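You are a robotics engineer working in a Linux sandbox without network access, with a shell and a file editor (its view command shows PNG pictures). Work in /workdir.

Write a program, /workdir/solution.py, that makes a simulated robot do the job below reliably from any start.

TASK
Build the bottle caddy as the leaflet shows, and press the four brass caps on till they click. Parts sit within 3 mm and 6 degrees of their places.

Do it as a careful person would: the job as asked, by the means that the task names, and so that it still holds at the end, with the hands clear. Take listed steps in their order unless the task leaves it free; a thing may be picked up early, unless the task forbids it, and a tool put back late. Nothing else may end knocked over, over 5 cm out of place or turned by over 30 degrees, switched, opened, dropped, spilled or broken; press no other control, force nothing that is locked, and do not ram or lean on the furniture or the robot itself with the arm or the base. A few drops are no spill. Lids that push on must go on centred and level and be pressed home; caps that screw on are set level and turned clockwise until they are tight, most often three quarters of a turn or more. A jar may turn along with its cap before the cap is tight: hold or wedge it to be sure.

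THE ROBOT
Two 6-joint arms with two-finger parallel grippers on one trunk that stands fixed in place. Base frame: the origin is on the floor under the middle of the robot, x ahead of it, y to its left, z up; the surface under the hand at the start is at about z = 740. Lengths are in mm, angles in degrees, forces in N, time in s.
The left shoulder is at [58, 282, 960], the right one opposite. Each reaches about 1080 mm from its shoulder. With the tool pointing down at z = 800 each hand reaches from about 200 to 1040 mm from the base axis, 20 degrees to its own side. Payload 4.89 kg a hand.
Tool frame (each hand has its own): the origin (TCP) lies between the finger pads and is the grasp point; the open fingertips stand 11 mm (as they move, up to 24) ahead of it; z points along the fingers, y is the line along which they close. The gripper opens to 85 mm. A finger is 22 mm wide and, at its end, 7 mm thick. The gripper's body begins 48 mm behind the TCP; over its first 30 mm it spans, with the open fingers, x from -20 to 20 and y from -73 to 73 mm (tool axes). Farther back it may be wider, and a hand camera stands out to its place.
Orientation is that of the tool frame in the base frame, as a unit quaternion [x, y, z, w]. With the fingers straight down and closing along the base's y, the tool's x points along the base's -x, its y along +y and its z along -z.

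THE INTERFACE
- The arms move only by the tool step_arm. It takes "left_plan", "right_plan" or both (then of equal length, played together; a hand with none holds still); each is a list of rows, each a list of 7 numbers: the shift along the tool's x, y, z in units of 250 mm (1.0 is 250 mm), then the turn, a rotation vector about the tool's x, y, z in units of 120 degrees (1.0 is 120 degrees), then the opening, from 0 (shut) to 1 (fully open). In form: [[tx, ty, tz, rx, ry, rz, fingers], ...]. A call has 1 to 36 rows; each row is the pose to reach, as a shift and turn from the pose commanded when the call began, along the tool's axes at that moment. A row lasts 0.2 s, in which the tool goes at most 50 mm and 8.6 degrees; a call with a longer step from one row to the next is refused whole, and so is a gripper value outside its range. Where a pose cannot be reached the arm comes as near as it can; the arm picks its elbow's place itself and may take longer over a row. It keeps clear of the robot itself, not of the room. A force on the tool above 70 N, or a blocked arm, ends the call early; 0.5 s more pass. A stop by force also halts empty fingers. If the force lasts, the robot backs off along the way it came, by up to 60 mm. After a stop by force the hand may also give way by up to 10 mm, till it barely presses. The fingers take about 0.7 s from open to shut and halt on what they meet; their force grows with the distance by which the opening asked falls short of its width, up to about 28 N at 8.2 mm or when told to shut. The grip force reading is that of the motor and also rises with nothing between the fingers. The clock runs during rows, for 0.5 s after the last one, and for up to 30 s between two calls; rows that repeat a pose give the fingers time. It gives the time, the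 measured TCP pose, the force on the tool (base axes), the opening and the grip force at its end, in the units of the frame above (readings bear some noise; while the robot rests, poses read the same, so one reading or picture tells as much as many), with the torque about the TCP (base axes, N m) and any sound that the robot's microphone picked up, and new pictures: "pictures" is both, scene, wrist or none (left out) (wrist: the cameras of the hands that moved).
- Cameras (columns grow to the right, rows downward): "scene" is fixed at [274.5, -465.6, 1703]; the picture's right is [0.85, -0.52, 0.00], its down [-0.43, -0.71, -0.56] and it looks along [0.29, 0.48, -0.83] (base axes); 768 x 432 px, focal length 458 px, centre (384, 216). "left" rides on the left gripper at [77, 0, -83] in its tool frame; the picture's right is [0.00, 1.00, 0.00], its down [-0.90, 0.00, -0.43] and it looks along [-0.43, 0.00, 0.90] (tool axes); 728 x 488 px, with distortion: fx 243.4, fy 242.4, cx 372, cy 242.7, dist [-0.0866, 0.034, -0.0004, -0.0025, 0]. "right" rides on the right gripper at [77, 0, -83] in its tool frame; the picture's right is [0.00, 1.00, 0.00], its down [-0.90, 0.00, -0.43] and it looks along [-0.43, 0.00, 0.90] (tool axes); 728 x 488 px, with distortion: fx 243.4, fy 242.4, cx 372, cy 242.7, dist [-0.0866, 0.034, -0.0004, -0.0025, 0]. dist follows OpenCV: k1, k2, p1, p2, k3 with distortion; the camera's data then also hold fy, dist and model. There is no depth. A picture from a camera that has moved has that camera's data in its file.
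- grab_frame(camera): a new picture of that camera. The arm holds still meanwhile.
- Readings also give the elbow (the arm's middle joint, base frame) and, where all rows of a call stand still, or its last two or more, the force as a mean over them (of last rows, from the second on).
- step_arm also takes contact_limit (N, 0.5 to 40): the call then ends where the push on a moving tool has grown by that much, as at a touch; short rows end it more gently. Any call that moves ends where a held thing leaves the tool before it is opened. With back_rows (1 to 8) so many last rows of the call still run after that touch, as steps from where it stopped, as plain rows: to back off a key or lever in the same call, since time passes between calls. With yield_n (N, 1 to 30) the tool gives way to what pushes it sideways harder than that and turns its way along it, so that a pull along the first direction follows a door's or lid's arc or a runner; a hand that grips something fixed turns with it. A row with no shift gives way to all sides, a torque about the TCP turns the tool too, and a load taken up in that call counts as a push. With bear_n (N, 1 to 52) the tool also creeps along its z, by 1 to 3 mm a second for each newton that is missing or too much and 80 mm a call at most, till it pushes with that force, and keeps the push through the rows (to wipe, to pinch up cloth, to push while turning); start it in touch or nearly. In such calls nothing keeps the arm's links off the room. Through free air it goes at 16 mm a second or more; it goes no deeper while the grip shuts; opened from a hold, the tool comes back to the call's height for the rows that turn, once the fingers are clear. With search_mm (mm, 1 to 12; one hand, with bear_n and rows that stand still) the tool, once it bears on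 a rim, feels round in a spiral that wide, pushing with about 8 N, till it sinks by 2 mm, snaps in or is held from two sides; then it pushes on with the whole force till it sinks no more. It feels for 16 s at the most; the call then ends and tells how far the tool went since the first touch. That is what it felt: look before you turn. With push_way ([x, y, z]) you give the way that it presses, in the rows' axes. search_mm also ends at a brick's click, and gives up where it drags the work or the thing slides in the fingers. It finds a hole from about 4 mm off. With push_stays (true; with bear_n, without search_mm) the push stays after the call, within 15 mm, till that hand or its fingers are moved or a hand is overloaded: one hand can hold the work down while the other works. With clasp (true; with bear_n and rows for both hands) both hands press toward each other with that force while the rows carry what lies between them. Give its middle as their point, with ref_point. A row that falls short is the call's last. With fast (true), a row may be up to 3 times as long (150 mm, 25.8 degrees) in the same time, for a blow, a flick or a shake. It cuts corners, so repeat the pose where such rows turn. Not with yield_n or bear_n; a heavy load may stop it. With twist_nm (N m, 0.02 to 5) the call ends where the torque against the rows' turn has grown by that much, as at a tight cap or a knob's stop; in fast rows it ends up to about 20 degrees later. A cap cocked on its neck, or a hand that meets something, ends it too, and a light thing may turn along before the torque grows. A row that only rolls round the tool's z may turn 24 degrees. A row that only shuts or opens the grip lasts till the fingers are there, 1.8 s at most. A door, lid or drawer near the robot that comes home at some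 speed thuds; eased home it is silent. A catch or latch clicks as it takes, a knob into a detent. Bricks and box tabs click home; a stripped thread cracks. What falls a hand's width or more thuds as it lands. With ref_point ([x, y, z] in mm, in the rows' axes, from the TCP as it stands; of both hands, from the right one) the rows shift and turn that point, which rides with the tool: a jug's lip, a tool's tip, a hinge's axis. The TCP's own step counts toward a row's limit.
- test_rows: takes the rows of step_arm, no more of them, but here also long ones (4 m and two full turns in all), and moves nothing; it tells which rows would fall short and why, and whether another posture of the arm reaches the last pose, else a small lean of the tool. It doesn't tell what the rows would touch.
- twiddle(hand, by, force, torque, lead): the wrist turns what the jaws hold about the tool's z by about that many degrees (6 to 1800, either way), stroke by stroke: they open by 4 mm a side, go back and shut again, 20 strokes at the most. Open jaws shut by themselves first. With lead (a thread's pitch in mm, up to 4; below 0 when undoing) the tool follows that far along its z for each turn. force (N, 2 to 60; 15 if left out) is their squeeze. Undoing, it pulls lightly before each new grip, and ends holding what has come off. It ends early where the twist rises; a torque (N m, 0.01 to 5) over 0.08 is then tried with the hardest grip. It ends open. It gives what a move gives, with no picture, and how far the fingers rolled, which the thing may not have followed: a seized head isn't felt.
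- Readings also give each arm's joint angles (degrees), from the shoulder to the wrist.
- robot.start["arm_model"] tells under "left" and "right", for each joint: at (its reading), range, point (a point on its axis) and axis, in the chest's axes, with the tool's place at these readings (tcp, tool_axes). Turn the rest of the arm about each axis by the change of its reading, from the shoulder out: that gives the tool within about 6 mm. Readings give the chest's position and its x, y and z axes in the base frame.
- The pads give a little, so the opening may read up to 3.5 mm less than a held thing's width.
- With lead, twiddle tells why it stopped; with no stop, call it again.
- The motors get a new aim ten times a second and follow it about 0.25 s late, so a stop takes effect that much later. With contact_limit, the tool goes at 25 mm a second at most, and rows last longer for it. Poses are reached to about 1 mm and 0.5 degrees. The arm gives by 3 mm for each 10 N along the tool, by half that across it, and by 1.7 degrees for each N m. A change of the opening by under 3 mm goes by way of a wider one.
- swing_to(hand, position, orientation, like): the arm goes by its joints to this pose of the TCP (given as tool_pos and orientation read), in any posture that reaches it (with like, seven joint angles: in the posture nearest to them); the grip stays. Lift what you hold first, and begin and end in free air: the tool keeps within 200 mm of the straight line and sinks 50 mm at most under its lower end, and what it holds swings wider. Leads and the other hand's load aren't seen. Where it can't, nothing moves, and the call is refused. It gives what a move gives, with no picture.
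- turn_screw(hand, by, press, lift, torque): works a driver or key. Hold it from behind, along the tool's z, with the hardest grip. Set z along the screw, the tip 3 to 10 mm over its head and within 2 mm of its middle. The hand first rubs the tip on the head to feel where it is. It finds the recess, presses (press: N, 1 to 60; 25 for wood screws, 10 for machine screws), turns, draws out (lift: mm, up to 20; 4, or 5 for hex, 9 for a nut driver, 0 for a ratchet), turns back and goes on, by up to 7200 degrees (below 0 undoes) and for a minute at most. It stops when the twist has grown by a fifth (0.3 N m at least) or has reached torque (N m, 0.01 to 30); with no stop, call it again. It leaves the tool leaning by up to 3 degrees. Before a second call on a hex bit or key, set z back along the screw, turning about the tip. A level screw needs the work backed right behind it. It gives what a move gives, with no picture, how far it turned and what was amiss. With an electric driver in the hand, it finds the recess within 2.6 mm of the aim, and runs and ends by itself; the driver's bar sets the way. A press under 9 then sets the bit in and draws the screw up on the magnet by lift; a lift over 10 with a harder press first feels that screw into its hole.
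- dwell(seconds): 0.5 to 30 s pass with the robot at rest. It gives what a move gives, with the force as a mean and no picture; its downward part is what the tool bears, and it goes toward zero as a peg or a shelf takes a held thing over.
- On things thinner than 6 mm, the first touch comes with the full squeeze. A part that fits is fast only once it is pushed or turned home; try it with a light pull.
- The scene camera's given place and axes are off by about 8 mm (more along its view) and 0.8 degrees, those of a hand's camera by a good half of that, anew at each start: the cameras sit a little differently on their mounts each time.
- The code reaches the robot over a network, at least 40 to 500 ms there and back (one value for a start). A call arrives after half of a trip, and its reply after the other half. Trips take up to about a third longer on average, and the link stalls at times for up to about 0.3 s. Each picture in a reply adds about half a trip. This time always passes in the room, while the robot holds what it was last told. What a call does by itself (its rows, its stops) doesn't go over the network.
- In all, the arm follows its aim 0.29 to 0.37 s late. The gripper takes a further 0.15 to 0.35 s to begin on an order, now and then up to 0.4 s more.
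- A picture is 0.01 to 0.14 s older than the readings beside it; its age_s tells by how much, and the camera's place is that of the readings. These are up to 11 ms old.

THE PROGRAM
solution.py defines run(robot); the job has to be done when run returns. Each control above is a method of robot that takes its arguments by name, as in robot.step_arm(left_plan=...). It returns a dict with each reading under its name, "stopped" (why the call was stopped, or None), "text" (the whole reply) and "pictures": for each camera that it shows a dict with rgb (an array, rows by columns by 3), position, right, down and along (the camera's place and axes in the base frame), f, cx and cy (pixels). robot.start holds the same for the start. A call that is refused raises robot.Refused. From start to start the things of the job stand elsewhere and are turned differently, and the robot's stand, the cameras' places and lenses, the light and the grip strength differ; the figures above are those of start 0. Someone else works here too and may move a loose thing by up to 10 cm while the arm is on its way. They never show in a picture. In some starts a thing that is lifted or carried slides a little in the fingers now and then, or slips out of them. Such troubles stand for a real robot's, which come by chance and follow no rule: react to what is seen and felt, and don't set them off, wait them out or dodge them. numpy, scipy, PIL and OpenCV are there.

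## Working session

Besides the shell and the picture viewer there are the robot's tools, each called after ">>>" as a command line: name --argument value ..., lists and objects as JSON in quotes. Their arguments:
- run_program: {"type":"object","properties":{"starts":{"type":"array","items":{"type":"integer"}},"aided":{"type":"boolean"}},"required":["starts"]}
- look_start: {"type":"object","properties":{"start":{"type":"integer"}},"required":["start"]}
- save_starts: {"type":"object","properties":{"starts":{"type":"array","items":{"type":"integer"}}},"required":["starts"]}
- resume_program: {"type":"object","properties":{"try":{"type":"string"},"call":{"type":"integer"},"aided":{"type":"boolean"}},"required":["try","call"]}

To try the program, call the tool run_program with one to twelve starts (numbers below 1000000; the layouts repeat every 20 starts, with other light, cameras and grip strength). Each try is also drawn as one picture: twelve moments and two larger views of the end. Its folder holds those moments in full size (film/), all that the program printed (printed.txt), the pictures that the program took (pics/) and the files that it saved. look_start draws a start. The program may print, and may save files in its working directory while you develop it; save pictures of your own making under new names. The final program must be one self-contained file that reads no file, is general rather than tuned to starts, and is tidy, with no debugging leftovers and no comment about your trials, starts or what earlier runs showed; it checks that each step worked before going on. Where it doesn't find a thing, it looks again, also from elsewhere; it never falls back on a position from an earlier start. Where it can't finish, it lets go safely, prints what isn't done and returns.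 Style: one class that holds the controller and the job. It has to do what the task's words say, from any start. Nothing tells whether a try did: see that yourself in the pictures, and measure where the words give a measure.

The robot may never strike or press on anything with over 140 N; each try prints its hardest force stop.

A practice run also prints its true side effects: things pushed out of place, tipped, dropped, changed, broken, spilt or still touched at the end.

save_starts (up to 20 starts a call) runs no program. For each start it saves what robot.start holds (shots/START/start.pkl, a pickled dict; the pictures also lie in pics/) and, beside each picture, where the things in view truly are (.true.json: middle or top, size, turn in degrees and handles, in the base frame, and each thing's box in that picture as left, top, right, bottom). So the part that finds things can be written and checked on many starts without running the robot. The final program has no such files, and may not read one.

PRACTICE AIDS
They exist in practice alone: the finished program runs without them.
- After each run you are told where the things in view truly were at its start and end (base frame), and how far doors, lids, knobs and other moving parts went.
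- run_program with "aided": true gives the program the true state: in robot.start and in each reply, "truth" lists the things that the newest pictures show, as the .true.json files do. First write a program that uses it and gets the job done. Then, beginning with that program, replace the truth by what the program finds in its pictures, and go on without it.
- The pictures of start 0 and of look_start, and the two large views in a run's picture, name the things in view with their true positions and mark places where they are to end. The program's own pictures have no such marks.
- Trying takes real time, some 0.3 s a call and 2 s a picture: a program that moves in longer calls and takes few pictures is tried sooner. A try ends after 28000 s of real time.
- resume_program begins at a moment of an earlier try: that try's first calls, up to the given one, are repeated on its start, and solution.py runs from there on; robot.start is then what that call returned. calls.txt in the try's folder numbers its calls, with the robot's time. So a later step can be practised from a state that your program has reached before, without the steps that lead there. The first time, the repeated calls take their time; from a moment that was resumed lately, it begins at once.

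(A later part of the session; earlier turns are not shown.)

```bash
cd /workdir && sed -n 1,380p src/d_job.py
```

```text
    # ------------------------------------------------------------ finding

    def look_down(self, hand, spots):
        self.take_turn(hand)
        return [self.look(hand) for x, y in spots
                if any(self.travel(hand, self.within_reach(hand, hand_pose((x, y, z), pitch=-20))) for z in (1020, 1080))]

    def survey(self, shift=(0, 0)):
        return [view for hand in HANDS for view in self.look_down(hand, np.add(SURVEY[hand], shift))]

    def searches(self, thing, views):
        """Views with the area to search in them: those given, else some from above the place
        where a thing was, and then views of the whole table from ever other places."""
        if views:
            yield views, WORK_AREA
        else:
            x, y, _ = thing.pose[:3, 3]
            spots = [(x + 30, y - 140), (x + 190, y), (x + 30, y + 140)]
            yield self.look_down("left" if y > 40 else "right", spots), ((x - 260, x + 260), (y - 260, y + 260))
        for shift in ((-60, 70), (50, -80), (0, 0)):
            yield self.survey(shift), WORK_AREA

    def sightings(self, thing, views, area):
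        """The poses at which the views show such a thing, other than the known ones; the clearest first."""
        others, form, results = self.obstacles(), self.whole(thing), []
        variants = [pose((x, 0, 0), yaw) for x in (0, -37, 37) for yaw in (0, 180)] if thing.kind == "rack" else [pose()]
        for rank, guess in enumerate([thing.pose] + candidates(thing.kind, views, area, others)):
            if thing.kind != "leaflet" and abs(yaw_of(inverse(thing.pose) @ guess)) > 90:
                guess = guess @ pose(yaw=180)
            near = clearest(views, placed(guess, thing.form.skin), others, 2 if self.calibrated else 1)
            for variant in variants:
                found = fit(near, form, guess @ variant, (7, 7, 0.3 if self.calibrated else 2, 0, 0, 2.5), others)
                if found.support > SEEN and found.count > 15:
                    results.append((found.support - 0.03 * rank, raised(found.pose, guess[2, 3] - found.pose[2, 3])))
        poses = []
        for _, matrix in sorted(results, key=lambda result: -result[0]):
            if gap(placed(matrix, thing.form.skin), others) > -4:
                poses.append(matrix)
                others = others + bodies_of(thing.form, matrix)
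        return poses

    def find(self, things, views=()):
        """Looks on the table for those of some things that are lost, until all are found."""
        lost = [thing for thing in things if thing.lost]
        for views, area in self.searches(lost[0], views) if lost else ():
            for kind in dict.fromkeys(thing.kind for thing in lost):
                alike = [thing for thing in lost if thing.kind == kind]
                for thing, matrix in zip(alike, self.sightings(alike[0], views, area)):
                    self.put(thing, matrix)
            lost = [thing for thing in lost if thing.lost]
            if not lost:
                return
        if lost:
            raise RuntimeError("not found: " + ", ".join(thing.kind for thing in lost))

    def calibration_views(self, hand):
        side, centre = SIDE[hand], self.base.pose[:3, 3]
        x, y, _ = centre - self.shoulder[hand]
        ahead = np.degrees(np.arctan2(y, x))
        views = []
        for yaw, pitch, across, distance in ((0, -15, 150, 220), (0, 25, 0, 190), (0, -15, -150, 220), (0, -38, 0, 180),
                                             (-90, -38, 0, 180), (-90, 0, 0, 110), (90, 0, 0, 110), (90, -38, 0, 180),
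                                             (160, -10, 0, 150)):
            tool = hand_pose(centre, ahead + side * yaw, pitch) @ pose((-45, side * across, -distance))
            for lift in range(0, 150, 30):
                tried = self.within_reach(hand, raised(tool, lift), 10)
                if self.room(hand, tried, self.obstacles()) >= 35 and self.travel(hand, tried):
                    views.append(self.look(hand))
                    break
        return views

    def calibrate_camera(self, hand):
        """Finds how a camera sits on its hand. Returns the views that it took."""
        for _ in range(3):
            self.find([self.base])
            self.take_turn(hand)
            views = self.calibration_views(hand)
            found = calibrate(views, self.base.pose, self.obstacles(self.base)) if len(views) > 4 else None
            if found and min(found.supports) > 0.35 and np.median(found.supports) > 0.6:
                self.mount[hand], self.base.pose = found.mount, found.pose
                return views
            self.lose(self.base)
        raise RuntimeError(f"the {hand} camera could not be calibrated")

    def turn_posts(self, views):
        """Finds which way the grooves of the posts face; they are all packed alike."""
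        posts, merits = self.of_kind("post"), np.zeros(4)
        for post in posts:
            others = self.obstacles(post)
            near = clearest(views, placed(post.pose, post.form.skin), others, 3)
            merits += [fit(near, post.form, post.pose @ turn, (2, 2, 0.5, 0.5, 0.5, 2), others).support
                       for turn in HANDLING["post"].turns]
        for post in posts:
            post.pose = post.pose @ HANDLING["post"].turns[merits.argmax()]

    def take_stock(self):
        """Finds all things and calibrates both cameras. The table reaches at least as far as the things do."""
        views = self.survey()
        self.find(self.furniture.values(), views)
        views += self.calibrate_camera("right") + self.calibrate_camera("left")
        self.calibrated = True
        for view in views:
            view.camera = view.tool @ self.mount[view.hand]
        for thing in (self.furniture[kind] for kind in ("leaflet", "rack", "stand")):
            near = clearest(views, placed(thing.pose, thing.form.skin), self.obstacles(*self.group(thing)), 3)
            self.measure(thing, near, (6, 6, 0, 0, 0, 1))
        self.turn_posts(views)
        self.find(self.parts, views)
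        self.table = solid(np.concatenate([placed(thing.pose, thing.form.skin) for thing in self.things]))

    # ------------------------------------------------------------ finding again

    def look_around(self, point, rise):
        """Views of a spot from all sides."""
        views = []
        for hand in HANDS:
            self.take_turn(hand)
            for azimuth, slope in ((35, 0.57), (90, 0.73), (145, 0.57), (-90, 0.13)):
                tools = [self.within_reach(hand, looking_at(point, SIDE[hand] * azimuth, slope * rise, rise + more))
                         for more in (0, 50, 100)]
                if any(self.room(hand, tool, self.obstacles()) > 30 and self.travel(hand, tool, 85) for tool in tools):
                    views.append(self.look(hand))
        return views

    def vacant(self, part, holder):
        """The places for a part, on the base or in its store, that no other part takes up."""
        places = SEATS[part.kind] if holder is self.base else [
            place for kind, place in STOCK[holder.kind] if HANDLING[kind].thickness == HANDLING[part.kind].thickness]
        taken = [(inverse(holder.pose) @ other.pose)[:3, 3] for other in self.parts if other.holder is holder and other is not part]
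        return [place for place in places if all(length(place[:3, 3] - point) > 25 for point in taken)]

    def homes(self, part):
        holders = filter(None, (self.base, self.furniture.get(HANDLING[part.kind].store)))
        return [(holder, place) for holder in holders for place in self.vacant(part, holder)]

    def trace(self, part, views, *guesses):
        """The fit of a lost part that some views bear out best: at a guess, in a vacant place, or lying anyhow."""
        known = compound([(thing.form, thing.pose) for thing in self.known()])
        turns = HANDLING[part.kind].turns if part.kind == "post" else [pose()]
        fits = [close_fit(views, part.form, holder.pose @ place @ turn, (3, 1.5, 1, 1, 0.5, 1), known.solids)
                for (holder, place), turn in product(self.homes(part), turns)]
        fits += [best_fit(views, part.form, [guess], known.solids) for guess in guesses]
        fits += (stray_caps if part.kind == "cap" else stray_wood)(views, part.form, known)
        return max(fits, key=lambda found: found.support)

    def take_in(self, part):
        """Notes what a part that was found again stands in, and whether it is built in; a cap has to have clicked."""
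        how, clicked, part.seat = HANDLING[part.kind], part.seat is not None, None
        for holder, place in self.homes(part):
            misses = [np.abs(offset(holder.pose @ place @ turn, part.pose)) for turn in how.turns]
            if any((miss < (20, 5, how.entry + 4, 16, 5, 16)).all() for miss in misses):
                part.holder = holder
                seat, miss = min(((place @ turn, miss) for turn, miss in zip(how.symmetry, misses)), key=lambda pair: pair[1][5])
                if holder is self.base and miss[5] < 16 and self.sits_in(part, seat) and (clicked or part.kind != "cap"):
                    part.seat = seat

    def check_neighbours(self, part, views):
        """Gives up as lost the parts that the views of a fallen one no longer show in their places."""
        for other in self.known(part, *self.furniture.values()):
            points, others = placed(other.pose, other.form.skin), self.obstacles(other)
            if gap(points, bodies_of(part.form, part.pose), 100) < 100:
                found = fit(clearest(views, points, others, 3), other.form, other.pose, (2, 2, 1, 1, 1, 1), others)
                if found.count > 60 and found.support < GONE:
                    self.lose(other)

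    def locate(self, part):
        """Finds a part that has fallen or been moved, near where it was or ever farther off, and makes sure from close by."""
        last = part.pose[:2, 3]
        for x, y in [last] + sorted(SEARCH, key=lambda spot: length(spot - last)):
            found = self.trace(part, self.look_around(np.array([x, y, TABLE + 30]), 300))
            if found.support > SEEN:
                self.put(part, found.pose)
                views = self.look_around(placed(part.pose, part.form.middle), 190)
                self.lose(part)
                found = self.trace(part, views, found.pose)
                if found.support > SURE:
                    self.put(part, rested(part.kind, found.pose))
                    self.take_in(part)
                    self.check_neighbours(part, views)
                    return
        raise LookupError(f"a {part.kind} is nowhere on the table")

    # ------------------------------------------------------------ measuring

    def measure(self, thing, views, spread, point=(0, 0, 0), widen=1):
        """Refines a thing's pose from some views; the fit that it returns tells whether the thing was seen.
        spread holds about a point of the thing, and is widened by a factor if the fit is poor."""
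        form, others, pivot = self.whole(thing), self.obstacles(*self.group(thing)), thing.pose @ pose(point)
        found = fit(views, form, thing.pose, spread, others, pivot)
        if found.support < 0.7 and widen > 1:
            wider = fit(views, form, thing.pose, np.multiply(spread, widen), others, pivot)
            found = wider if wider.support > found.support + 0.1 else found
        crowded = len(self.group(thing)) > 1 or thing.holder is self.furniture["rack"]
        found.seen = found.support > (GONE if crowded else SEEN)
        if found.seen:
            self.put(thing, found.pose)
        return found

    def measure_base(self, views):
        return self.measure(self.base, views, (2, 2, 0, 0, 0, 1), widen=4)

    def post_watcher(self, hand, goal, height):
        """Brings the free hand to where its camera sees best how the other one's load comes down from a height to a goal."""
        part, watcher, choices = self.load[hand], OTHER[hand], []
        stops = (raised(goal, height), goal)
        points = np.concatenate([placed(stop, part.form.skin[::len(part.form.skin) // 60 + 1]) for stop in stops])
        tools = [stop @ inverse(part.grip) for stop in stops]
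        above, below = (bodies_of(gripper_shape(round(self.width[hand])), tool) for tool in tools)
        screens, bodies = self.obstacles() + above, self.surroundings(watcher) + above + below
        for azimuth, rise in product(range(30, 151, 20), (120, 220)):
            tool = looking_at(points.mean(0), SIDE[watcher] * azimuth, 300, rise)
            if self.spare_reach(watcher, tool) > 10 and self.room(watcher, tool, bodies) > 30:
                eye = (tool @ MOUNT)[:3, 3]
                facing = abs(tools[0][:3, 1] @ unit(eye - points.mean(0)))
                choices.append(((0.3 + facing) * (1 - hidden(eye, points, screens, -1).mean()), tool))
        return any(self.travel(watcher, tool, 85) for _, tool in sorted(choices, key=lambda choice: -choice[0])[:4])

    def measure_grip(self, views, part, tool, widen, slide):
        """Where a part sits between the pads, if it has slid down by about so much; they leave it three ways to move."""
        bare = [SimpleNamespace(**{**vars(view), "hands": view.fingers}) for view in views]
        guess = tool @ pose(-slide * unit(tool[2, :3] * (1, 0, 1))) @ part.grip
        spread = np.array([2.0 * widen, 0.2, 2.0 * widen, 0.2, 2.0 * widen, 0.2])
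        found = fit(bare, part.form, guess, spread, self.obstacles(), tool)
        found.support *= min(1, found.count / 12)
        return found

    def update_grip(self, hand, own_view=None, tolerance=1.0):
        """Follows the load if it has slid. The hand's own camera sees it edge on, and counts for little."""
        part, views = self.load[hand], [own_view or self.look(hand), self.look(OTHER[hand])]
        views[0] = SimpleNamespace(**{**vars(views[0]), "weight": 0.03})
        found = self.measure_grip(views, part, self.tool[hand], 1, 0)
        if found.support < 0.8:
            wider = max((self.measure_grip(views, part, self.tool[hand], 4, slide) for slide in (0, 12, 24, 36)),
                        key=lambda each: each.support)
            found = wider if wider.support > found.support + 0.1 else found
        grip = inverse(self.tool[hand]) @ found.pose
        change = offset(np.eye(4), grip @ inverse(part.grip))
        if found.support > SEEN and max(np.abs(change[[0, 2, 4]]) / (1.0, 1.5, 0.8)) > tolerance:
            part.grip, part.pose = grip, found.pose

    def anchors(self, kind, seat):
        """The built parts that a part is to slide into or onto, each with the point of it that counts."""
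        if kind == "handle":
            return [(divider, (0, 0, 77)) for divider in self.of_kind("divider")]
        if kind in ("divider", "post"):
            return []
        posts = sorted(self.of_kind("post"), key=lambda post: length(post.seat[:2, 3] - seat[:2, 3]))
        height = POST_HEIGHT if "side" in kind else DOWEL_TOP
        return [(post, (0, 0, height)) for post in posts[:1 if kind == "cap" else 2]]

    def goal_for(self, kind, seat):
        """A seat's pose in the room, moved to suit the way that its anchors really stand."""
        goal, anchors = self.base.pose @ seat, self.anchors(kind, seat)
        if not anchors:
            return goal
        meant = np.array([placed(self.base.pose @ thing.seat, point) for thing, point in anchors])
        real = np.array([placed(thing.pose, point) for thing, point in anchors])
        headings = [np.angle(complex(*(points[-1] - points[0])[:2]), deg=True) for points in (meant, real)]
        return shifted(goal, (real - meant).mean(0) * (1, 1, 0)) @ pose(yaw=wrapped(headings[1] - headings[0]))

    def misfit(self, part, goal):
        """How far a part is from a goal at its middle, and how far too high at its highest corner."""
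        errors = placed(part.pose, part.form.corners) - placed(goal, part.form.corners)
        return length(errors.mean(0)), errors[:, 2].max()

    def sits_in(self, part, seat):
        distance, rise = self.misfit(part, self.base.pose @ seat)
        return distance < 2.8 and rise < 3.3

    # ------------------------------------------------------------ planning

    def cost_at(self, hand, tool, opening, bodies, lift):
        """How awkward it is to bring the hand to a pose and away from it; infinite if it cannot be done."""
        arm, tilt, points = self.posture(hand, tool), tilt_of(tool @ DOWN), gripper_shape(opening).skin
        if tilt > 25 and (tilt > MOST_TILT + 8 or arm.stretch < 152 + 4 * tilt or clearance(arm.corners, bodies, 80) < 70):
            return np.inf
        ways, room = (raised, backed) if tilt > 5 else (raised,), 25.0
        spare = min(self.spare_reach(hand, way(tool, distance)) for way in ways for distance in (0, lift))
        if spare < 2 or placed(tool, points)[:, 2].min() < TABLE + 0.5:
            return np.inf
        for distance, way in product((0, 30, 70), ways):
            room = gap(placed(way(tool, distance), points), bodies, room)
            if room < 0.5:
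                return np.inf
        tries = sum(other == hand and length(offset(before, tool)) < 8 for other, before in self.tried)
        return (arm.turn / 90) ** 2 + 20 / spare + 25 / room + 8 * tries

    def best_opening(self, hand, tool, thickness, bodies, lift):
        """The cost of a pose with the fingers well open or, in a tight spot, barely; and that opening."""
        wide, narrow = opening_for(thickness), opening_for(thickness, 5)
        cost = self.cost_at(hand, tool, wide, bodies, lift)
        return (cost, wide) if cost < 6 else min((cost, wide), (6 + self.cost_at(hand, tool, narrow, bodies, lift), narrow))

    def holds(self, part, place, grasps, bodies=None, hands=HANDS):
        """The ways to take hold of a part at a place by some grasps."""
        bodies = self.obstacles(part) if bodies is None else bodies
        for grasp, hand in product(grasps, hands):
            lift = depth_of(part.form, grasp.pose) + 15
            cost, opening = self.best_opening(hand, place @ grasp.pose, grasp.thickness, bodies, lift)
            if cost < np.inf:
                yield SimpleNamespace(part=part, hand=hand, grasp=grasp, opening=opening, cost=cost + grasp.cost)

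    def plan(self, holds, goal, turns, lift):
        """The handiest of some holds for bringing a part to a pose, in one of some turns; or None."""
        costs, plans = {}, []
        for hold in holds:
            bodies = self.obstacles(hold.part)
            for turn in turns:
                tool = goal @ turn @ hold.grasp.pose
                key = (hold.hand, *(tool[:3].round(1) + 0.0).flat)
                costs[key] = costs.get(key) or self.best_opening(hold.hand, tool, hold.grasp.thickness, bodies, lift)
                plans.append(SimpleNamespace(hold=hold, turn=turn, goal=goal @ turn, opening=costs[key][1],
                                             cost=hold.cost + costs[key][0], giver=None))
        return cheapest(plans)

    def plan_seat(self, part, place, seat):
        how = HANDLING[part.kind]
        return self.plan(self.holds(part, levelled(place), how.grasps), self.base.pose @ seat, how.symmetry, how.entry + 15)

    def walled_in(self, part, place):
        """Whether the finished caddy would keep both hands from a part at a place on the table."""
        bodies = bodies_of(SHAPES["finished caddy"], self.base.pose)
        bodies += [body for thing in self.furniture.values() for body in bodies_of(thing.form, thing.pose)]
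        return all(hold.cost > 12 for hold in self.holds(part, levelled(place), HANDLING[part.kind].grasps, bodies))

    def free_places(self, part):
        """Where a part can be left: vacant places of its store, else on the table; those midway between the arms first."""
        store, bodies = self.furniture.get(HANDLING[part.kind].store), self.obstacles(part)
        if store:
            places = [store.pose @ place for place in self.vacant(part, store)]
        else:
            places = [pose((x, y, TABLE), yaw) for x in range(360, 760, 25) for y in range(-400, 400, 25)
                      for yaw in ((0,) if part.kind == "cap" else (0, 90, 45, 135))]
        for place in sorted(places, key=lambda place: length(place[:2, 3] - (500, 0))):
            points = placed(raised(place, 1), part.form.skin)
            if store or encloses(self.table, points) and gap(points, bodies) > 30 and not self.walled_in(part, place):
                yield place

    def plan_down(self, hold, places, stance):
        """The plan for leaving a part in a stance, at the first of some places that suits a hold; or None."""
        turns = [turn @ stance for turn in HANDLING[hold.part.kind].turns]
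        return next(filter(None, (self.plan([hold], place, turns, 50) for place in places)), None)

    def plan_hand_over(self, giver, grasps, places):
        """The plan for the other hand to take a part from a hold, by one of some grasps, and to put it down; or None."""
        part, taker, bodies = giver.part, OTHER[giver.hand], self.obstacles(giver.part)
        for grasp in (grasp for grasp in grasps if can_meet(giver.grasp, grasp)):
            frame = meeting_frame(**{giver.hand: giver.grasp.pose, taker: grasp.pose})
            for meeting in (each @ inverse(frame) for each in MEETINGS):
                holds = [*self.holds(part, meeting, [giver.grasp], bodies, [giver.hand]),
                         *self.holds(part, meeting, [grasp], bodies, [taker])]
                if len(holds) == 2:
                    plan = self.plan_down(holds[1], places, pose())
                    if plan:
                        plan.giver, plan.meeting, plan.cost = giver, meeting, plan.cost + giver.cost + holds[0].cost
                        return plan
                    break
        return None

    def plan_relay(self, part, holds, seat=None):
        """How to bring a part to a free place, with one hand or by way of both; with a seat, to a place from
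        which a hand can take it there. holds gives the holds of the part that also suit some stances."""
        places = list(islice((place for place in self.free_places(part) if seat is None or self.plan_seat(part, place, seat)), 24))
        for stance in STANCES.get(part.kind, [pose()]):
            plans = (self.plan_down(hold, places, stance) for hold in islice(holds((stance, 0)), 80))
            plan = cheapest(islice(filter(None, plans), 16))
            if plan:
                return plan
        grasps = HANDLING[part.kind].grasps + pinches(part.kind, (pose(), 0))
        return cheapest(islice(filter(None, (self.plan_hand_over(hold, grasps, places) for hold in islice(holds(), 40))), 6))

    # ------------------------------------------------------------ handling

    def grasp_pose(self, hold):
        """The hand's pose for a hold; a part that leans in its holder is taken as if it stood straight under the hand."""
        part, grasp = hold.part, hold.grasp.pose
        if self.astray(part):
            return part.pose @ grasp
        return pose(placed(part.pose, grasp[:3, 3]), yaw_of(part.pose)) @ pose(-grasp[:3, 3]) @ grasp
```

```bash
cd /workdir && sed -n 381,730p src/d_job.py
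```

```text
    def beside(self, hand, tool, across, back=0):
        """Poses to either side of a pose."""
        return [self.within_reach(hand, tool @ pose((0, side * across, -back))) for side in (-1, 1)]

    def sight(self, hold):
        """Comes down over a part and measures it from two places."""
        hand, part, views = hold.hand, hold.part, []
        spread = (3, 3, 0.5, 1, 0.3, 2) if part.holder else (3, 3, 0.5, 0, 0, 0 if part.kind == "cap" else 2)
        point = (0, 0, part.form.corners[:, 2].max())
        if self.astray(part):
            spread, point = (1, 1, 1, 0.3, 0.3, 0.3), part.form.middle
        for across, height in ((70 if part.holder is self.furniture["rack"] else 0, 85), (0, 30)):
            tool = backed(self.grasp_pose(hold), depth_of(part.form, hold.grasp.pose) + height)
            self.go(hand, *self.beside(hand, tool, across), self.within_reach(hand, raised(tool, 30)), opening=hold.opening)
            views.append(self.look(hand))
            found = self.measure(part, views, spread, point, widen=3)
            if not found.seen and (len(views) == 2 or not part.holder and found.count > 15):
                for thing in filter(None, (part.holder, part)):
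                    self.lose(thing)
                raise RuntimeError(f"the {part.kind} is not where it was")

    def close_on(self, hand, tool, hover):
        """Brings the open hand along its fingers to a pose and shuts it there. Tells whether it got there."""
        self.settle(hand, backed(tool, hover))
        blocked = self.move(hand, backed(self.aim[hand], -hover), contact_limit=5)
        short = offset(self.tool[hand], tool)[2]
        if blocked and short > 3:
            return False
        if blocked or abs(short) > 1:
            self.move(hand, backed(self.aim[hand], 1.5 if blocked else -short), contact_limit=5)
        self.grip(hand, 0)
        return True

    def take_hold(self, hold):
        """Grips a part. Returns its pose in the hand."""
        hand, part, grasp = hold.hand, hold.part, hold.grasp
        reached = self.close_on(hand, self.grasp_pose(hold), max(22, depth_of(part.form, grasp.pose) + 5))
        if not reached or abs(self.width[hand] - grasp.thickness + 0.7) > 2.5:
            self.release(hand, hold.opening)
            if part.grip is None:
                self.lose(part)
            raise RuntimeError(f"the fingers did not get hold of the {part.kind}")
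        return nudge(offset(self.tool[hand], part.pose @ grasp.pose) * (1, 0, 1, 0, 1, 0)) @ inverse(grasp.pose)

    def take_load(self, hold, grip):
        part = hold.part
        self.load[hold.hand], part.grip, part.span, part.holder, part.seat = part, grip, hold.grasp.thickness, None, None

    def pick(self, hold):
        hand, part = hold.hand, hold.part
        lift = max(35, HANDLING[part.kind].entry + 12) if part.holder is self.base else 35
        self.tried.append((hand, self.grasp_pose(hold)))
        self.take_turn(hand)
        self.sight(hold)
        self.take_load(hold, self.take_hold(hold))
        self.move(hand, raised(self.aim[hand], lift), step=12)

    def release(self, hand, opening):
        """Lets go, at first only by a crack so that the part comes to rest upright, and withdraws."""
        if self.load[hand]:
            self.unload(self.load[hand])
        self.play(hand, [self.aim[hand]] * 6, self.width[hand] + 3.5)
        self.grip(hand, opening)
        self.move(hand, backed(self.aim[hand], 70), step=20)

    def hand_over(self, plan):
        """Passes a part from one hand to the other in the air."""
        giver, hold, part = plan.giver.hand, plan.hold, plan.hold.part
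        self.tried.append((hold.hand, plan.meeting @ hold.grasp.pose))
        self.go(giver, plan.meeting @ inverse(part.grip))
        self.post_watcher(giver, plan.meeting, 0)
        self.update_grip(giver)
        self.go(hold.hand, backed(self.grasp_pose(hold), depth_of(part.form, hold.grasp.pose) + 40), opening=hold.opening)
        self.update_grip(giver)
        grip = self.take_hold(hold)
        self.release(giver, opening_for(part.span))
        self.take_load(hold, grip)
        self.park(giver)

    def aim_at(self, hand, seat):
        """Carries the load to its seat, and measures the caddy and the grip on the way down."""
        part, entry = self.load[hand], HANDLING[self.load[hand].kind].entry
        anchors, views = self.anchors(part.kind, seat), []
        for across, height, tolerance in ((70, 70, 4), (0, 22, 1)):
            tool = raised(self.goal_for(part.kind, seat), entry + height) @ inverse(part.grip)
            choices = sorted(self.beside(hand, tool, across), reverse=bool(anchors),
                             key=lambda choice: length(choice[:2, 3] - self.base.pose[:2, 3]))
            self.go(hand, *choices, self.within_reach(hand, raised(tool, 15)))
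            views.append(self.look(hand))
            found = self.measure_base(views)
            gone = [self.base] if found.count > 100 and not found.seen else []
            for thing, point in anchors:
                found = self.measure(thing, views, (1, 1, 0.05, 0.7, 0.7, 1), point)
                gone += [thing] if len(views) == 2 and found.count > 60 and found.support < GONE else []
            if gone:
                self.move(hand, self.within_reach(hand, raised(self.aim[hand], 100)))
                self.lose(gone[0])
                raise RuntimeError(f"the {gone[0].kind} is not where it was")
            goal = self.goal_for(part.kind, seat)
            self.post_watcher(hand, goal, entry + 22)
            self.update_grip(hand, views[-1], tolerance)
        return goal

    def height_over(self, hand, goal):
        return self.load[hand].pose[2, 3] - goal[2, 3]

    def lower(self, hand, goal, height, speed, push=4):
        """Lowers the load toward a height over its goal. Tells whether a push stopped it."""
        drop = self.height_over(hand, goal) - height
        return drop > 0 and bool(self.move(hand, raised(self.aim[hand], -drop), step=speed / 5, contact_limit=push))

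    def wiggle(self, hand, radius):
        """Presses lightly and goes round in small circles. Returns the push that is left."""
        centre = raised(self.aim[hand], min(0, self.tool[hand][2, 3] - 1.5 - self.aim[hand][2, 3]))
        angles = np.linspace(0, 3.5 * np.pi, 21) if radius else []
        circles = [shifted(centre, radius * min(1, 0.3 + a / 4) * np.array([np.cos(a), np.sin(a), 0])) for a in angles]
        self.play(hand, circles + [centre] * 4)
        return self.force[hand][2]

    def rock_in(self, hand, goal, aside):
        """Sets a short rail between the long ones, one end after the other, each drawn clear of its shoulder."""
        stops = [shifted(goal @ pose((along, 0, height), pitch=pitch), 3 * np.asarray(aside)) @ inverse(self.load[hand].grip)
                 for along, height, pitch in ((-2.5, 12, 2.2), (-2.5, 7.5, 2.2), (2.5, 7.5, 2.2), (2.5, 3.5, 0))]
        if not self.move(hand, *stops, step=1.2, turn=0.7, contact_limit=8):
            self.move(hand, raised(goal, 3) @ inverse(self.load[hand].grip), step=2)

    def slide_in(self, hand, goal, entry, aside):
        """Lowers the load until it rests at its goal, or on a rim that wiggling does not clear. Once
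        it is in its guides it is kept a little aside, away from the parts that it has to pass."""
        self.play(hand, [self.aim[hand]] * 3)
        free = self.force[hand][2]
        for _ in range(7):
            if not self.lower(hand, goal, entry - 5, 6):
                if length(aside) and self.load[hand].kind == "short rail":
                    self.rock_in(hand, goal, aside)
                elif length(aside):
                    self.move(hand, shifted(self.aim[hand], aside))
                aside = (0, 0, 0)
                if not self.lower(hand, goal, 3, 15):
                    self.lower(hand, goal, -6, 6)
            if self.clicked or self.height_over(hand, goal) < 1.5:
                return
            if all(self.wiggle(hand, radius) - free > 1.5 or self.clicked for radius in (0, 1.5, 2.8)):
                return

    def insert(self, hand, goal, entry, aside=(0, 0, 0), click=False):
        """Brings the load down to its goal; where it meets a rim, it is lifted and tried a little aside."""
        part, height = self.load[hand], entry
        self.clicked = False
        for along, across in ((0, 0), (0, 0), (0, 1.2), (0, -1.2), (1.5, 0), (-1.5, 0)):
            self.settle(hand, raised(goal @ pose((along, across, 0)), height + 3) @ inverse(part.grip))
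            self.slide_in(hand, goal, height, aside)
            for push in (7, 10) if click else ():
                if not self.clicked and self.height_over(hand, goal) < 5:
                    self.lower(hand, goal, -8, 4, push)
            if not self.clicked and abs(self.height_over(hand, goal)) > 2.2:
                self.update_grip(hand)
            rise = self.misfit(part, goal)[1]
            if self.clicked if click else rise < 3:
                return
            height = entry if click or rise > entry - 12 else rise + 2
            self.move(hand, raised(self.aim[hand], max(4, height + 6 - self.height_over(hand, goal))))
        self.move(hand, raised(self.aim[hand], entry + 12 - self.height_over(hand, goal)), step=10)
        raise RuntimeError(f"the {part.kind} did not go in")

    def put_down(self, plan):
        """Leaves the load at the free place of a plan."""
        hand, part = plan.hold.hand, plan.hold.part
        store = HANDLING[part.kind].store
        if plan.giver:
            self.hand_over(plan)
        self.tried.append((hand, plan.goal @ plan.hold.grasp.pose))
        self.go(hand, self.within_reach(hand, raised(plan.goal, STORE_DEPTH[store] + 45) @ inverse(part.grip)))
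        self.post_watcher(hand, plan.goal, STORE_DEPTH[store] + 45)
        self.update_grip(hand)
        self.insert(hand, plan.goal, STORE_DEPTH[store])
        self.release(hand, plan.opening)
        part.pose, part.holder = rested(part.kind, plan.goal), self.furniture.get(store)

    def let_go(self, hand):
        """Lowers the load until it touches something, and leaves it there."""
        part = self.load[hand]
        self.move(hand, raised(self.aim[hand], TABLE - placed(part.pose, part.form.corners)[:, 2].min()), contact_limit=5)
        self.release(hand, opening_for(part.span))

    def empty_hands(self):
        """Puts down what a hand still holds, to be looked at and gripped afresh, and opens a hand that lost its load."""
        for hand in HANDS:
            part = self.load[hand]
            if part:
                self.take_turn(hand)
                hold = SimpleNamespace(part=part, hand=hand, grasp=grasp_of(inverse(part.grip), part.span, 0), cost=0)
                plan = self.plan_relay(part, lambda *stances: [hold])
                if plan:
                    self.put_down(plan)
                else:
                    self.let_go(hand)
                self.lose(part)
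            elif self.opening[hand] == 0:
                self.release(hand, 20)

    # ------------------------------------------------------------ the job

    def relay(self, part, seat=None):
        """Moves a part to a free place; with a seat, to one from which a hand can take it there. Tells whether it could."""
        place = part.pose if self.astray(part) else levelled(part.pose)
        floor = placed(place, part.form.corners)[:, 2].min()

        def holds(*stances):
            return self.holds(part, place, HANDLING[part.kind].grasps + pinches(part.kind, (place, floor), *stances))

        plan = self.plan_relay(part, holds, seat)
        if plan:
            self.pick(plan.giver or plan.hold)
            self.put_down(plan)
        return plan is not None

    def recover(self):
        """Sees to it that the hands are empty, and that every part is known and stands as it should."""
        self.empty_hands()
        self.find(self.furniture.values())
        for _ in range(12):
            lost = [part for part in self.parts if part.lost]
            astray = [part for part in self.parts if self.astray(part)]
            if lost:
                self.locate(lost[0])
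            elif not astray:
                return
            else:
                moved = next(filter(self.relay, astray), None)
                if moved is None:
                    raise RuntimeError(f"no hand can pick up the fallen {astray[0].kind}")
                self.lose(moved)
        raise RuntimeError("the parts do not stay where they are put")

    def make_room(self):
        """Moves parts away from the base while they can still be got at."""
        for part in self.parts:
            if part.holder is None and self.walled_in(part, part.pose):
                self.relay(part)

    def choose(self, kind, seat):
        """The handiest plan for a seat. A part that is there already, but sits badly, goes first."""
        parts = [part for part in self.of_kind(kind) if part.seat is None]
        parts = [part for part in parts if part.holder is self.base] or parts
        for last_try in (False, True):
            plan = cheapest(filter(None, (self.plan_seat(part, part.pose, seat) for part in parts)))
            if plan:
                return plan
            if last_try or not any(self.relay(part, seat) for part in parts):
                raise RuntimeError(f"no hand can bring a {kind} to its place")

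    def straighten(self, divider):
        """Sets a divider upright if it leans in its groove."""
        hold = cheapest(self.holds(divider, self.base.pose @ divider.seat, HANDLING["divider"].grasps))
        for _ in range(3) if hold else ():
            hand, goal = hold.hand, self.base.pose @ divider.seat
            self.take_turn(hand)
            self.go(hand, self.within_reach(hand, raised(goal @ hold.grasp.pose, 90)))
            views, others = [self.look(hand)], self.obstacles(divider)
            found = max((fit(views, divider.form, goal @ pose(roll=lean), (1, 0.5, 0.3, 2, 0.3, 0.5), others)
                         for lean in (0, -6, 6, -12, 12)), key=lambda each: each.support)
            if tilt_of(found.pose) < 2 or found.support < SEEN:
                break
            self.grip(hand, 55)
            self.close_on(hand, goal @ hold.grasp.pose, 45)
            self.release(hand, hold.opening)
            divider.pose = goal

    def sits_well(self, hand, part):
        """Looks at a part that has been let go: with the watching hand, and if need be from two more sides."""
        views = [self.look(OTHER[hand])]
        for tool in [None] + self.beside(hand, self.aim[hand], 90, 30):
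            if tool is not None:
                self.take_turn(hand)
                if not self.travel(hand, tool):
                    continue
                views.append(self.look(hand))
            self.measure_base(views)
            top = (0, 0, part.form.corners[:, 2].max())
            if self.measure(part, views, (1.5, 1.0, 2, 1.2, 1.2, 0.7), top, widen=4).seen and self.sits_in(part, part.seat):
                return True
        return False

    def install(self, kind, seat):
        """Brings a part to a seat and checks that it sits there; a cap does once it has clicked."""
        for divider in self.of_kind("divider") if kind == "handle" else ():
            self.straighten(divider)
        plan = self.choose(kind, seat)
        hand, part, seat = plan.hold.hand, plan.hold.part, seat @ plan.turn
        self.pick(plan.hold)
        goal = self.aim_at(hand, seat)
        outward = unit((goal[:3, 3] - self.base.pose[:3, 3]) * (1, 1, 0))
        aside = 0.8 * outward if "side" in kind or "rail" in kind else (0, 0, 0)
        self.insert(hand, goal, HANDLING[kind].entry, aside, click=kind == "cap")
        self.release(hand, plan.opening)
        part.pose, part.holder, part.seat = goal, self.base, seat
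        if not (self.clicked if kind == "cap" else self.sits_well(hand, part)):
            part.seat = None
            self.lose(part)
            raise RuntimeError(f"the {kind} does not sit well")

    def open_seats(self):
        """The seats that are still to be filled, in the leaflet's order; within a step, the far ones first."""
        filled = [part.seat[:3, 3] for part in self.parts if part.seat is not None and not part.lost]
        return [(kind, seat) for kind, seats in SEATS.items()
                for seat in sorted(seats, key=lambda seat: -length((self.base.pose @ seat)[:3, 3] - self.shoulder["right"]))
                if all(length(seat[:3, 3] - point) > 1 for point in filled)]

    def advance(self):
        """Fills the next seat."""
        self.recover()
        self.make_room()
        for kind, seat in self.open_seats()[:1]:
            self.install(kind, seat)

    def persist(self, step, *arguments):
        """Does a step, and begins it anew where it went wrong. Tells whether it got done."""
        for _ in range(6):
            try:
                step(*arguments)
                return True
            except (RuntimeError, self.robot.Refused) as trouble:
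                print(f"Trouble: {trouble}.")
            except LookupError as trouble:
                print(f"Giving up: {trouble}.")
                break
        return False

    def build(self):
        """Takes the leaflet's steps in their order, as far as they succeed."""
        going = self.persist(self.take_stock)
        for _ in range(2 * len(self.parts)):
            going = going and self.open_seats() and self.persist(self.advance)

    def finish(self):
        """Lets go, takes the hands away and tells what is not done."""
        self.persist(self.empty_hands)
        for hand in HANDS:
            if self.load[hand]:
                self.persist(self.let_go, hand)
            self.persist(self.park, hand)
        left = [kind for kind, _ in self.open_seats()]
        print("Not done, still to be fitted: " + ", ".join(left) if left else "The caddy is built and all four caps clicked.")
```

```bash
cd /workdir && cat src/b2_design.py src/b3_stray.py
```

```text
# ---------------------------------------------------------------- the leaflet's design

CORNERS = [(i * POST_X, j * POST_Y) for i, j in SQUARE]

# How the kit is packed.
BOARDS = ("divider", "divider", "short side", "short side", "long side", "long side", "handle")
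STOCK = {"rack": [(kind, pose((37 * (k - 3), 0, 10), 90)) for k, kind in enumerate(BOARDS)],
         "stand": [("post", pose((60 * k - 90, 0, 20))) for k in range(4)]}

# The steps in their order, and where on the base the parts of each go.
SEATS = {
    "divider": [pose((side * DIVIDER_X, 0, -GROOVE_DEPTH), 90) for side in (-1, 1)],
    "post": [pose((x, y, 0), 90 * k) for k, (x, y) in enumerate(CORNERS)],
    "long side": [pose((0, side * POST_Y, 0)) for side in (-1, 1)],
    "short side": [pose((side * POST_X, 0, 0), 90) for side in (-1, 1)],
    "handle": [pose()],
    "long rail": [pose((0, side * POST_Y, POST_HEIGHT)) for side in (-1, 1)],
    "short rail": [pose((side * POST_X, 0, POST_HEIGHT), 90) for side in (-1, 1)],
    "cap": [pose((x, y, POST_HEIGHT + RAIL_HEIGHT)) for x, y in CORNERS],
}


def grasp_of(matrix, thickness, cost):
    """The hand's pose in a part's frame, what lies between the pads there, and how poor a hold that is."""
    return SimpleNamespace(pose=matrix, thickness=thickness, cost=cost)


def handling(thickness, place, heights, entry, zones, store=None, turns=(0, 180), symmetry=(0, 180)):
    """How a kind of part is held and fitted.

    It is taken to its seat by the usual grasps: from above, at some heights and at a place along it, from
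    its middle toward the camera. entry is the height over the seat at which it meets its hole, groove or
    pin. It can be gripped and stored in each of the turns, and fits its seat in each turn of its symmetry.
    zones are the blocks of it, as a pose and a size, that can be pinched along their y in other ways.
    """
    grasps = [grasp_of(pose(yaw=turn) @ hand_pose((-place, 0, height)), thickness, 0.3 * (height - min(heights)))
              for turn in turns for height in heights]
    return SimpleNamespace(thickness=thickness, grasps=grasps, entry=entry, zones=zones, store=store,
                           turns=[pose(yaw=turn) for turn in turns], symmetry=[pose(yaw=turn) for turn in symmetry])


def zone(height, long, thick, high):
    """A block with its middle at a height, for pinches across its thickness and, if the jaws span it, its height."""
    return [(pose((0, 0, height), roll=roll), size) for roll, size in ((0, (long, thick, high)), (90, (long, high, thick)))
            if size[1] < 80]


AROUND = range(0, 360, 30)
HANDLING = {
    "divider": handling(6, 0, (63, 73), GROOVE_DEPTH, zone(38.5, 152, 6, 77), "rack"),
    "post": handling(24, 0, [76], TENON, [(pose((0, 0, 45), yaw), (24, 24, 90)) for yaw in (0, 90)], "stand",
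                     turns=(0, 90, 180, 270), symmetry=[0]),
    "long side": handling(6, 10, [75], POST_HEIGHT, zone(44.5, 220, 6, 89), "rack"),
    "short side": handling(6, 0, [75], POST_HEIGHT, zone(44.5, 146, 6, 89), "rack"),
    "handle": handling(9, 0, [166], 89, zone(44.5, 226, 9, 89) + zone(120, 150, 9, 60)[:1] + zone(188.5, 100, 9, 23), "rack"),
    "long rail": handling(24, 15, [25.5], DOWEL_TOP - POST_HEIGHT, zone(8, 209, 24, 16)),
    "short rail": handling(24, 32, [25.5], DOWEL_TOP - POST_HEIGHT - 8, zone(8, 135, 24, 16)),
    "cap": handling(20, 0, [26], DOWEL_TOP - POST_HEIGHT - RAIL_HEIGHT,
                    [(pose((0, 0, 4), yaw), (10, 20, 13)) for yaw in AROUND[:6]], turns=AROUND, symmetry=AROUND),
}
STORE_DEPTH = {"rack": 21.0, "stand": TENON, None: 0.0}

# How a part may be put down, the best first. A side is the same upside down. A cap that is gripped
# aslant is let go just above the table, and one that was upside down is first laid on its side.
UPSIDE_DOWN = pose((0, 0, 89), pitch=180)
STANCES = {"long side": [pose(), UPSIDE_DOWN], "short side": [pose(), UPSIDE_DOWN],
           "cap": [pose(), pose((0, 0, 7)), pose((0, 0, CAP_RADIUS + 2), pitch=90)]}
MOST_TILT = 62.0
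PAD = np.array(list(product(np.arange(-10, 11, 2), [0], np.arange(-35, 0, 2))), float)


def pinches(kind, *stances):
    """The grasps of a kind of part that suit some stances, each its pose and the level it rests on; the best first."""
    form, found = SHAPES[kind], {}
    weight = 6e-6 * ConvexHull(form.corners).volume
    for frame, (long, thickness, high) in HANDLING[kind].zones:
        spots = [np.linspace(12 - size / 2, size / 2 - 12, int(size / 22)) if size > 48 else [0] for size in (long, high)]
        fingertips = box(11, thickness / 2 + 14, (0, 0))
        for pitch in range(0, 360, 15):
            tilts = np.array([tilt_of(matrix @ frame @ pose(pitch=pitch) @ DOWN) for matrix, _ in stances])
            for x, z, depth in product(*spots, (18, 4)) if tilts.max() < MOST_TILT else ():
                tip = frame @ backed(pose((x, 0, z), pitch=pitch), -depth)
                sunk = [floor + 1.5 - placed(matrix @ tip, fingertips)[:, 2].min() for matrix, floor in stances]
                tip = backed(tip, max(0, *(sunk / np.cos(np.radians(tilts)))))
                pad = placed(inverse(frame) @ tip, PAD)
                pad = placed(frame, pad[(np.abs(pad[:, 0]) < long / 2) & (np.abs(pad[:, 2]) < high / 2)])
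                tool = backed(tip, finger_tip(thickness))
                if len(pad) > 8 and gap(placed(inverse(tool), form.skin), gripper_shape(opening_for(thickness)).solids) > 2:
                    cost = ((50 + 0.6 * weight * length(pad.mean(0) - form.middle)) / np.sqrt(len(pad))
                            + 180 / max(8, depth_of(form, tool)) + (tilts ** 2).sum() / 900)
                    found[tuple(tool.round().flat), pitch] = [grasp_of(tool @ pose(yaw=yaw), thickness, cost) for yaw in (0, 180)]
    return sorted(sum(found.values(), []), key=lambda each: each.cost)


def opening_for(thickness, slack=14):
    return min(85, round(thickness + slack))


def can_meet(first, second):
    """Whether two hands can hold a part by two grasps at once, about at right angles, and come and go."""
    between = inverse(first.pose) @ second.pose
    if not 57 < tilt_of(between) < 117:
        return False
    one, other = (gripper_shape(opening_for(grasp.thickness)) for grasp in (first, second))
    return all(gap(placed(pose((0, 0, a)) @ backed(between, b), other.skin), one.solids, 6) >= 6
               for a, b in ((0, 0), (0, 25), (0, 50), (25, 0), (50, 0)))


def meeting_frame(left, right):
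    """The frame midway between two hands in which both point down alike, each from its own side."""
    matrix = pose((left[:3, 3] + right[:3, 3]) / 2)
    y, z = unit(right[:3, 2] - left[:3, 2]), unit(-right[:3, 2] - left[:3, 2])
    matrix[:3, :3] = np.c_[np.cross(y, z), y, z]
    return matrix


def cheapest(choices):
    return min((choice for choice in choices if choice.cost < np.inf), key=lambda choice: choice.cost, default=None)


PARKED = {"left": hand_pose((420, 520, 1050)), "right": hand_pose((420, -520, 1050))}
SURVEY = {"left": [(520, 130), (720, 340), (560, 640), (450, 400)],
          "right": [(720, -380), (720, -90), (440, -90), (440, -380)]}
MEETINGS = [pose((480, y, z), yaw) for z in (1020, 1080, 1140) for y in (0, -150, 150) for yaw in (0, -30, 30)]
WORK_AREA = ((250, 1050), (-620, 660))
SEARCH = [np.array(spot) for spot in product((430, 700), (-380, -130, 120, 370))]

# A thing is gone, seen, or surely found where so much of its edges shows.
GONE, SEEN, SURE = 0.3, 0.45, 0.6


# ---------------------------------------------------------------- parts that lie anyhow

def rays(view, pixels):
    """Unit vectors from a camera through pixels."""
    lens = np.array([[view.focal[0], 0, view.centre[0]], [0, view.focal[1], view.centre[1]], [0, 0, 1]])
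    flat = cv2.undistortPoints(pixels.reshape(-1, 1, 2).astype(float), lens, np.asarray(view.dist, float))[:, 0]
    return unit(np.c_[flat, np.ones(len(flat))] @ view.camera[:3, :3].T).reshape(*pixels.shape[:-1], 3)


def strange_lines(view, known):
    """The straight outlines of wood in a picture that are not edges of the known things."""
    rgb = view.rgb.astype(np.float32)
    tint = cv2.GaussianBlur((rgb[..., 0] - rgb[..., 2]) / (rgb.sum(2) + 30), (0, 0), 0.7)
    wooden = cv2.dilate((tint > np.percentile(tint, 25) + 0.07).astype(np.float32), np.ones((5, 5)))
    detector = cv2.createLineSegmentDetector(cv2.LSD_REFINE_STD, 0.8, 0.6, 1.5)
    layers = (16 * np.sqrt(rgb.mean(2)), 100 + 400 * tint)
    ends = np.concatenate([detector.detect(np.clip(layer, 0, 255).astype(np.uint8))[0] for layer in layers]).reshape(-1, 2, 2)
    ends = ends[np.linalg.norm(ends[:, 1] - ends[:, 0], axis=1) > 9]
    pixels, shown = project(view, known.points)
    shown[shown] = ~hidden(view.camera[:3, 3], known.points[shown], known.solids, -0.25)
    along = ends[:, :1] + np.linspace(0.05, 0.95, 10)[:, None] * (ends[:, 1:] - ends[:, :1])
    explained = cKDTree(pixels[shown]).query(along)[0] < 3
    ends = ends[(explained.mean(1) < 0.75) & (sample(wooden, along).mean(1) > 0.7)]
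    slopes = np.zeros((*tint.shape, 2), np.float32)
    for a, b in sorted(ends, key=lambda pair: length(pair[1] - pair[0])):
        cv2.line(slopes, *(tuple(np.rint(16 * end).astype(int).tolist()) for end in (a, b)), unit(b - a).tolist(), 2, shift=4)
    sights = rays(view, ends)
    return SimpleNamespace(view=view, eye=view.camera[:3, 3], sights=sights, slopes=slopes,
                           normals=unit(np.cross(sights[:, 0], sights[:, 1])))


def crossings(first, second):
    """The stretches in the room that a line of one picture and a line of another may both show."""
    def cast(a, b):
        reach = (b.normals @ (b.eye - a.eye)) / (a.sights @ b.normals.T + 1e-12)
        return (a.eye + np.where(reach > 0, reach, np.nan)[..., None] * a.sights[:, :, None]).transpose(0, 2, 1, 3)

    ends = np.concatenate([cast(first, second), cast(second, first).transpose(1, 0, 2, 3)], 2)
    directions = np.cross(first.normals[:, None], second.normals)
    keep = (np.linalg.norm(directions, axis=2) > 0.25) & np.isfinite(ends).all((2, 3))
    ends, directions = ends[keep], unit(directions[keep])
    places = np.einsum("nkj,nj->nk", ends - ends[:, :1], directions)
    low, high = (np.sort(places.reshape(-1, 2, 2), 2)[..., k] for k in (0, 1))
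    shared = np.c_[low.max(1), high.min(1)]
    keep = np.diff(shared)[:, 0] > np.maximum(10, 0.4 * (high - low).max(1))
    return (ends[:, :1] + shared[..., None] * directions[:, None])[keep]


def strange_edges(views, known):
    """Edges in the room that several views agree on and that lie off the known things; the surest first."""
    lines = [strange_lines(view, known) for view in views]
    edges = np.concatenate([crossings(*pair) for pair in combinations(lines, 2)])
    edges = edges[(edges[..., 2].max(1) > TABLE + 3) & (edges[..., 2].min(1) > TABLE - 50) & (edges[..., 2].max(1) < TABLE + 330)]
    points = edges[:, :1] + np.linspace(0.1, 0.9, 5)[:, None] * (edges[:, 1:] - edges[:, :1])
    votes = np.zeros(len(edges))
    for each in lines:
        pixels, shown = project(each.view, points)
        columns, rows = np.rint(pixels * shown[..., None]).astype(int).transpose(2, 0, 1)
        agreed = np.abs((each.slopes[rows, columns] * unit(pixels[:, -1:] - pixels[:, :1])).sum(2)) > 0.996
        votes += (agreed & shown).mean(1)
    keep = votes > 2.5
    keep[keep] = [gap(along[2:3], known.solids) > 1 for along in points[keep]]
    edges, votes = edges[keep], votes[keep]
    order = np.argsort(-(votes - 2) * np.linalg.norm(edges[:, 1] - edges[:, 0], axis=1))
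    return edges[order], votes[order]


def frame_on(start, end):
    """A pose at one point, with its x toward another."""
    x, y, z = end - start
    return pose(start, np.degrees(np.arctan2(y, x)), -np.degrees(np.arctan2(z, np.hypot(x, y))))


def matches(form, edges, votes, known, count):
    """Poses of a shape that account for much of some edges in the room, the best first."""
    cloud, weights, leading = np.zeros((0, 3)), [], []
    for edge, vote in zip(edges[:600], votes):
        points = along_edges([edge], 5.0)[0]
        fresh = cKDTree(cloud).query(points)[0] > 3
        cloud, weights = np.r_[cloud, points[fresh]], weights + [min(vote - 2, 2)] * fresh.sum()
        if fresh.mean() > 0.4:
            leading.append(edge)
    low = form.points.min(0) - 16
    blank = np.ones(np.ceil((form.points.max(0) + 16 - low) / 1.5).astype(int), bool)
    blank[tuple(np.rint((form.points - low) / 1.5).astype(int).T)] = False
    distance = 1.5 * distance_transform_edt(blank)

    def merits(backs, blur):
        near = np.linalg.norm(cloud - inverse(backs[0])[:3, 3], axis=1) < 2 * length(blank.shape) * 1.5
        cells = np.rint((cloud[near] @ backs[:, :3, :3].transpose(0, 2, 1) + backs[:, None, :3, 3] - low) / 1.5).astype(int)
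        apart = distance[tuple(np.clip(cells, 0, np.subtract(blank.shape, 1)).transpose(2, 0, 1))]
        return np.exp(-0.5 * (apart / blur) ** 2) @ np.array(weights)[near]

    rolls, random = np.array([pose(roll=angle) for angle in range(0, 360, 5)]), np.random.default_rng(0)
    own = [edge[::way] for edge in form.edges for way in (1, -1) if length(edge[1] - edge[0]) > 20 and (edge[0] + edge[1])[0] > -1]
    middle = pose(form.middle)
    shakes = middle @ np.array([nudge(delta) for delta in random.normal(0, 1.2, (150, 6)) * (np.arange(150) > 0)[:, None]]) @ inverse(middle)
    results = []
    for edge, way in product(leading[:20], (1, -1)):
        fitting = np.array([frame_on(*each) for each in own if length(each[1] - each[0]) > length(edge[1] - edge[0]) - 8])
        if len(fitting):
            backs = (fitting[:, None] @ rolls).reshape(-1, 4, 4) @ inverse(frame_on(*edge[::way]))
            for back in backs[np.argsort(-merits(backs, 4))[:40]]:
                points = placed(inverse(back), form.skin[::5])
                if points[:, 2].min() > TABLE - 50 and gap(points, known.solids) > -8:
                    for blur in (4, 3, 2, 2):
                        scores = merits(shakes @ back, blur)
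                        back = shakes[scores.argmax()] @ back
                    results.append((scores.max(), inverse(back)))
                    break
    poses = []
    for _, matrix in sorted(results, key=lambda result: -result[0]):
        points = placed(matrix, form.solids[0].corners)
        if all(cKDTree(placed(other, form.solids[0].corners)).query(points)[0].mean() > 7 for other in poses):
            poses.append(matrix)
    return poses[:count]


def look_alikes(form):
    """The turns that lay the main body of a shape onto itself."""
    corners, middle = form.solids[0].corners, pose(form.middle)
    turns = [middle @ nudge(np.r_[0, 0, 0, turn]) @ inverse(middle) for turn in Rotation.create_group("O").as_rotvec(degrees=True)]
    return [turn for turn in turns if cKDTree(corners).query(placed(turn, corners))[0].max() < 1]


def laid_flat(form, matrix):
    """A pose, turned about the middle of the shape until the axis nearest to the vertical is upright."""
    axis = matrix[:3, np.abs(matrix[2, :3]).argmax()]
    turn = Rotation.align_vectors([0, 0, np.sign(axis[2])], axis)[0].as_rotvec(degrees=True)
    middle = pose(placed(matrix, form.middle))
    return middle @ nudge(np.r_[0, 0, 0, turn]) @ inverse(middle) @ matrix


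def rested(kind, matrix):
    """A fitted pose, made level and set on the table where it nearly is so, and the right way up if that is all the same."""
    form = SHAPES[kind]
    flat = laid_flat(form, matrix)
    if np.abs(placed(flat, form.corners) - placed(matrix, form.corners)).max() < (4 if kind == "cap" else 1.5):
        matrix = flat
    if "side" in kind and tilt_of(matrix) > 90:
        matrix = matrix @ UPSIDE_DOWN
    height = placed(matrix, form.corners)[:, 2].min() - TABLE
    return raised(matrix, -height) if abs(height) < 3 else matrix


def close_fit(views, form, guess, spread, others):
    """A fit to the clearest views that loses support if they show little of the shape."""
    found = fit(clearest(views, placed(guess, form.skin), others, 5), form, guess, spread, others, guess @ pose(form.middle))
    found.support *= min(1, found.count / len(form.points))
    return found


def best_fit(views, form, guesses, others):
    """The best of the fits from some guesses, with all freedom to turn. One that hovers or sinks into things loses support."""
    radii = np.array([np.linalg.norm(np.cross(form.corners - form.middle, axis), axis=1).max() for axis in np.eye(3)])
    fits = [close_fit(views, form, guess, np.r_[2, 2, 2, 150 / radii], others) for guess in guesses]
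    for found in fits:
        found.support *= np.clip(1.03 - 0.012 * abs(clearance(placed(found.pose, form.skin), others)), 0.75, 1)
    return max(fits, key=lambda found: found.support)


def stray_wood(views, form, known):
    """Fits of a wooden part that may lie anyhow."""
    guesses = matches(form, *strange_edges(views, known), known, 10)
    fits = [best_fit(views, form, [guess, laid_flat(form, guess)], known.solids) for guess in guesses]
    fits = sorted(fits, key=lambda found: -found.support)[:2]
    return [best_fit(views, form, [found.pose @ turn for turn in look_alikes(form)], known.solids) for found in fits]


def brass_spots(view):
    """Rays to the small brassy patches of a picture, and how much each stands out."""
    rgb = view.rgb.astype(np.float32)
    tint = (rgb[..., 1] - rgb[..., 2]) / (rgb.sum(2) + 30)
    spots = cv2.GaussianBlur(tint, (0, 0), 4) - cv2.GaussianBlur(tint, (0, 0), 11)
    rows, columns = np.nonzero(spots == cv2.dilate(spots, np.ones((15, 15))))
    best = np.argsort(-spots[rows, columns])[:25]
    return SimpleNamespace(eye=view.camera[:3, 3], sights=rays(view, np.c_[columns, rows][best]), strengths=spots[rows, columns][best])


def brass_places(views, known):
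    """Points at which several views show something small and brassy, off the known things; the surest first."""
    spots, points, places = [brass_spots(view) for view in views], [], []
    for a, b in combinations(spots, 2):
        across = np.cross(np.cross(a.sights[:, None], b.sights), b.sights)
        reach = (across @ (b.eye - a.eye)) / ((across * a.sights[:, None]).sum(2) + 1e-9)
        points.append((a.eye + reach[..., None] * a.sights[:, None])[reach > 50])
    points = np.concatenate(points)
    points = points[(points[:, 2] > TABLE + 2) & (points[:, 2] < TABLE + 160)]
    misses = [np.linalg.norm(np.cross((points - each.eye)[:, None], each.sights), axis=2) for each in spots]
    votes = sum((np.exp(-0.5 * (miss / 3.5) ** 2) * each.strengths).max(1) for miss, each in zip(misses, spots))
    for point in points[np.argsort(-votes)[:300]]:
        if all(length(point - other) > 15 for other in places) and 3 < clearance(point[None], known.solids) < 22:
            places.append(point)
    return places


def stray_caps(views, form, known):
    """Fits of a cap that may stand upright or upside down, or lie on its side."""
    fits = []
    for place in brass_places(views, known)[:3]:
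        turns = [pose(), pose(pitch=180)] + [pose(yaw=yaw, pitch=90) for yaw in range(0, 360, 45)]
        guesses = [min((raised(pose(place) @ turn @ pose((0, 0, -9)), height) for height in range(-12, 6)),
                       key=lambda guess: abs(clearance(placed(guess, form.corners), known.solids))) for turn in turns]
        fits.append(best_fit(views, form, guesses, known.solids))
    return fits
```

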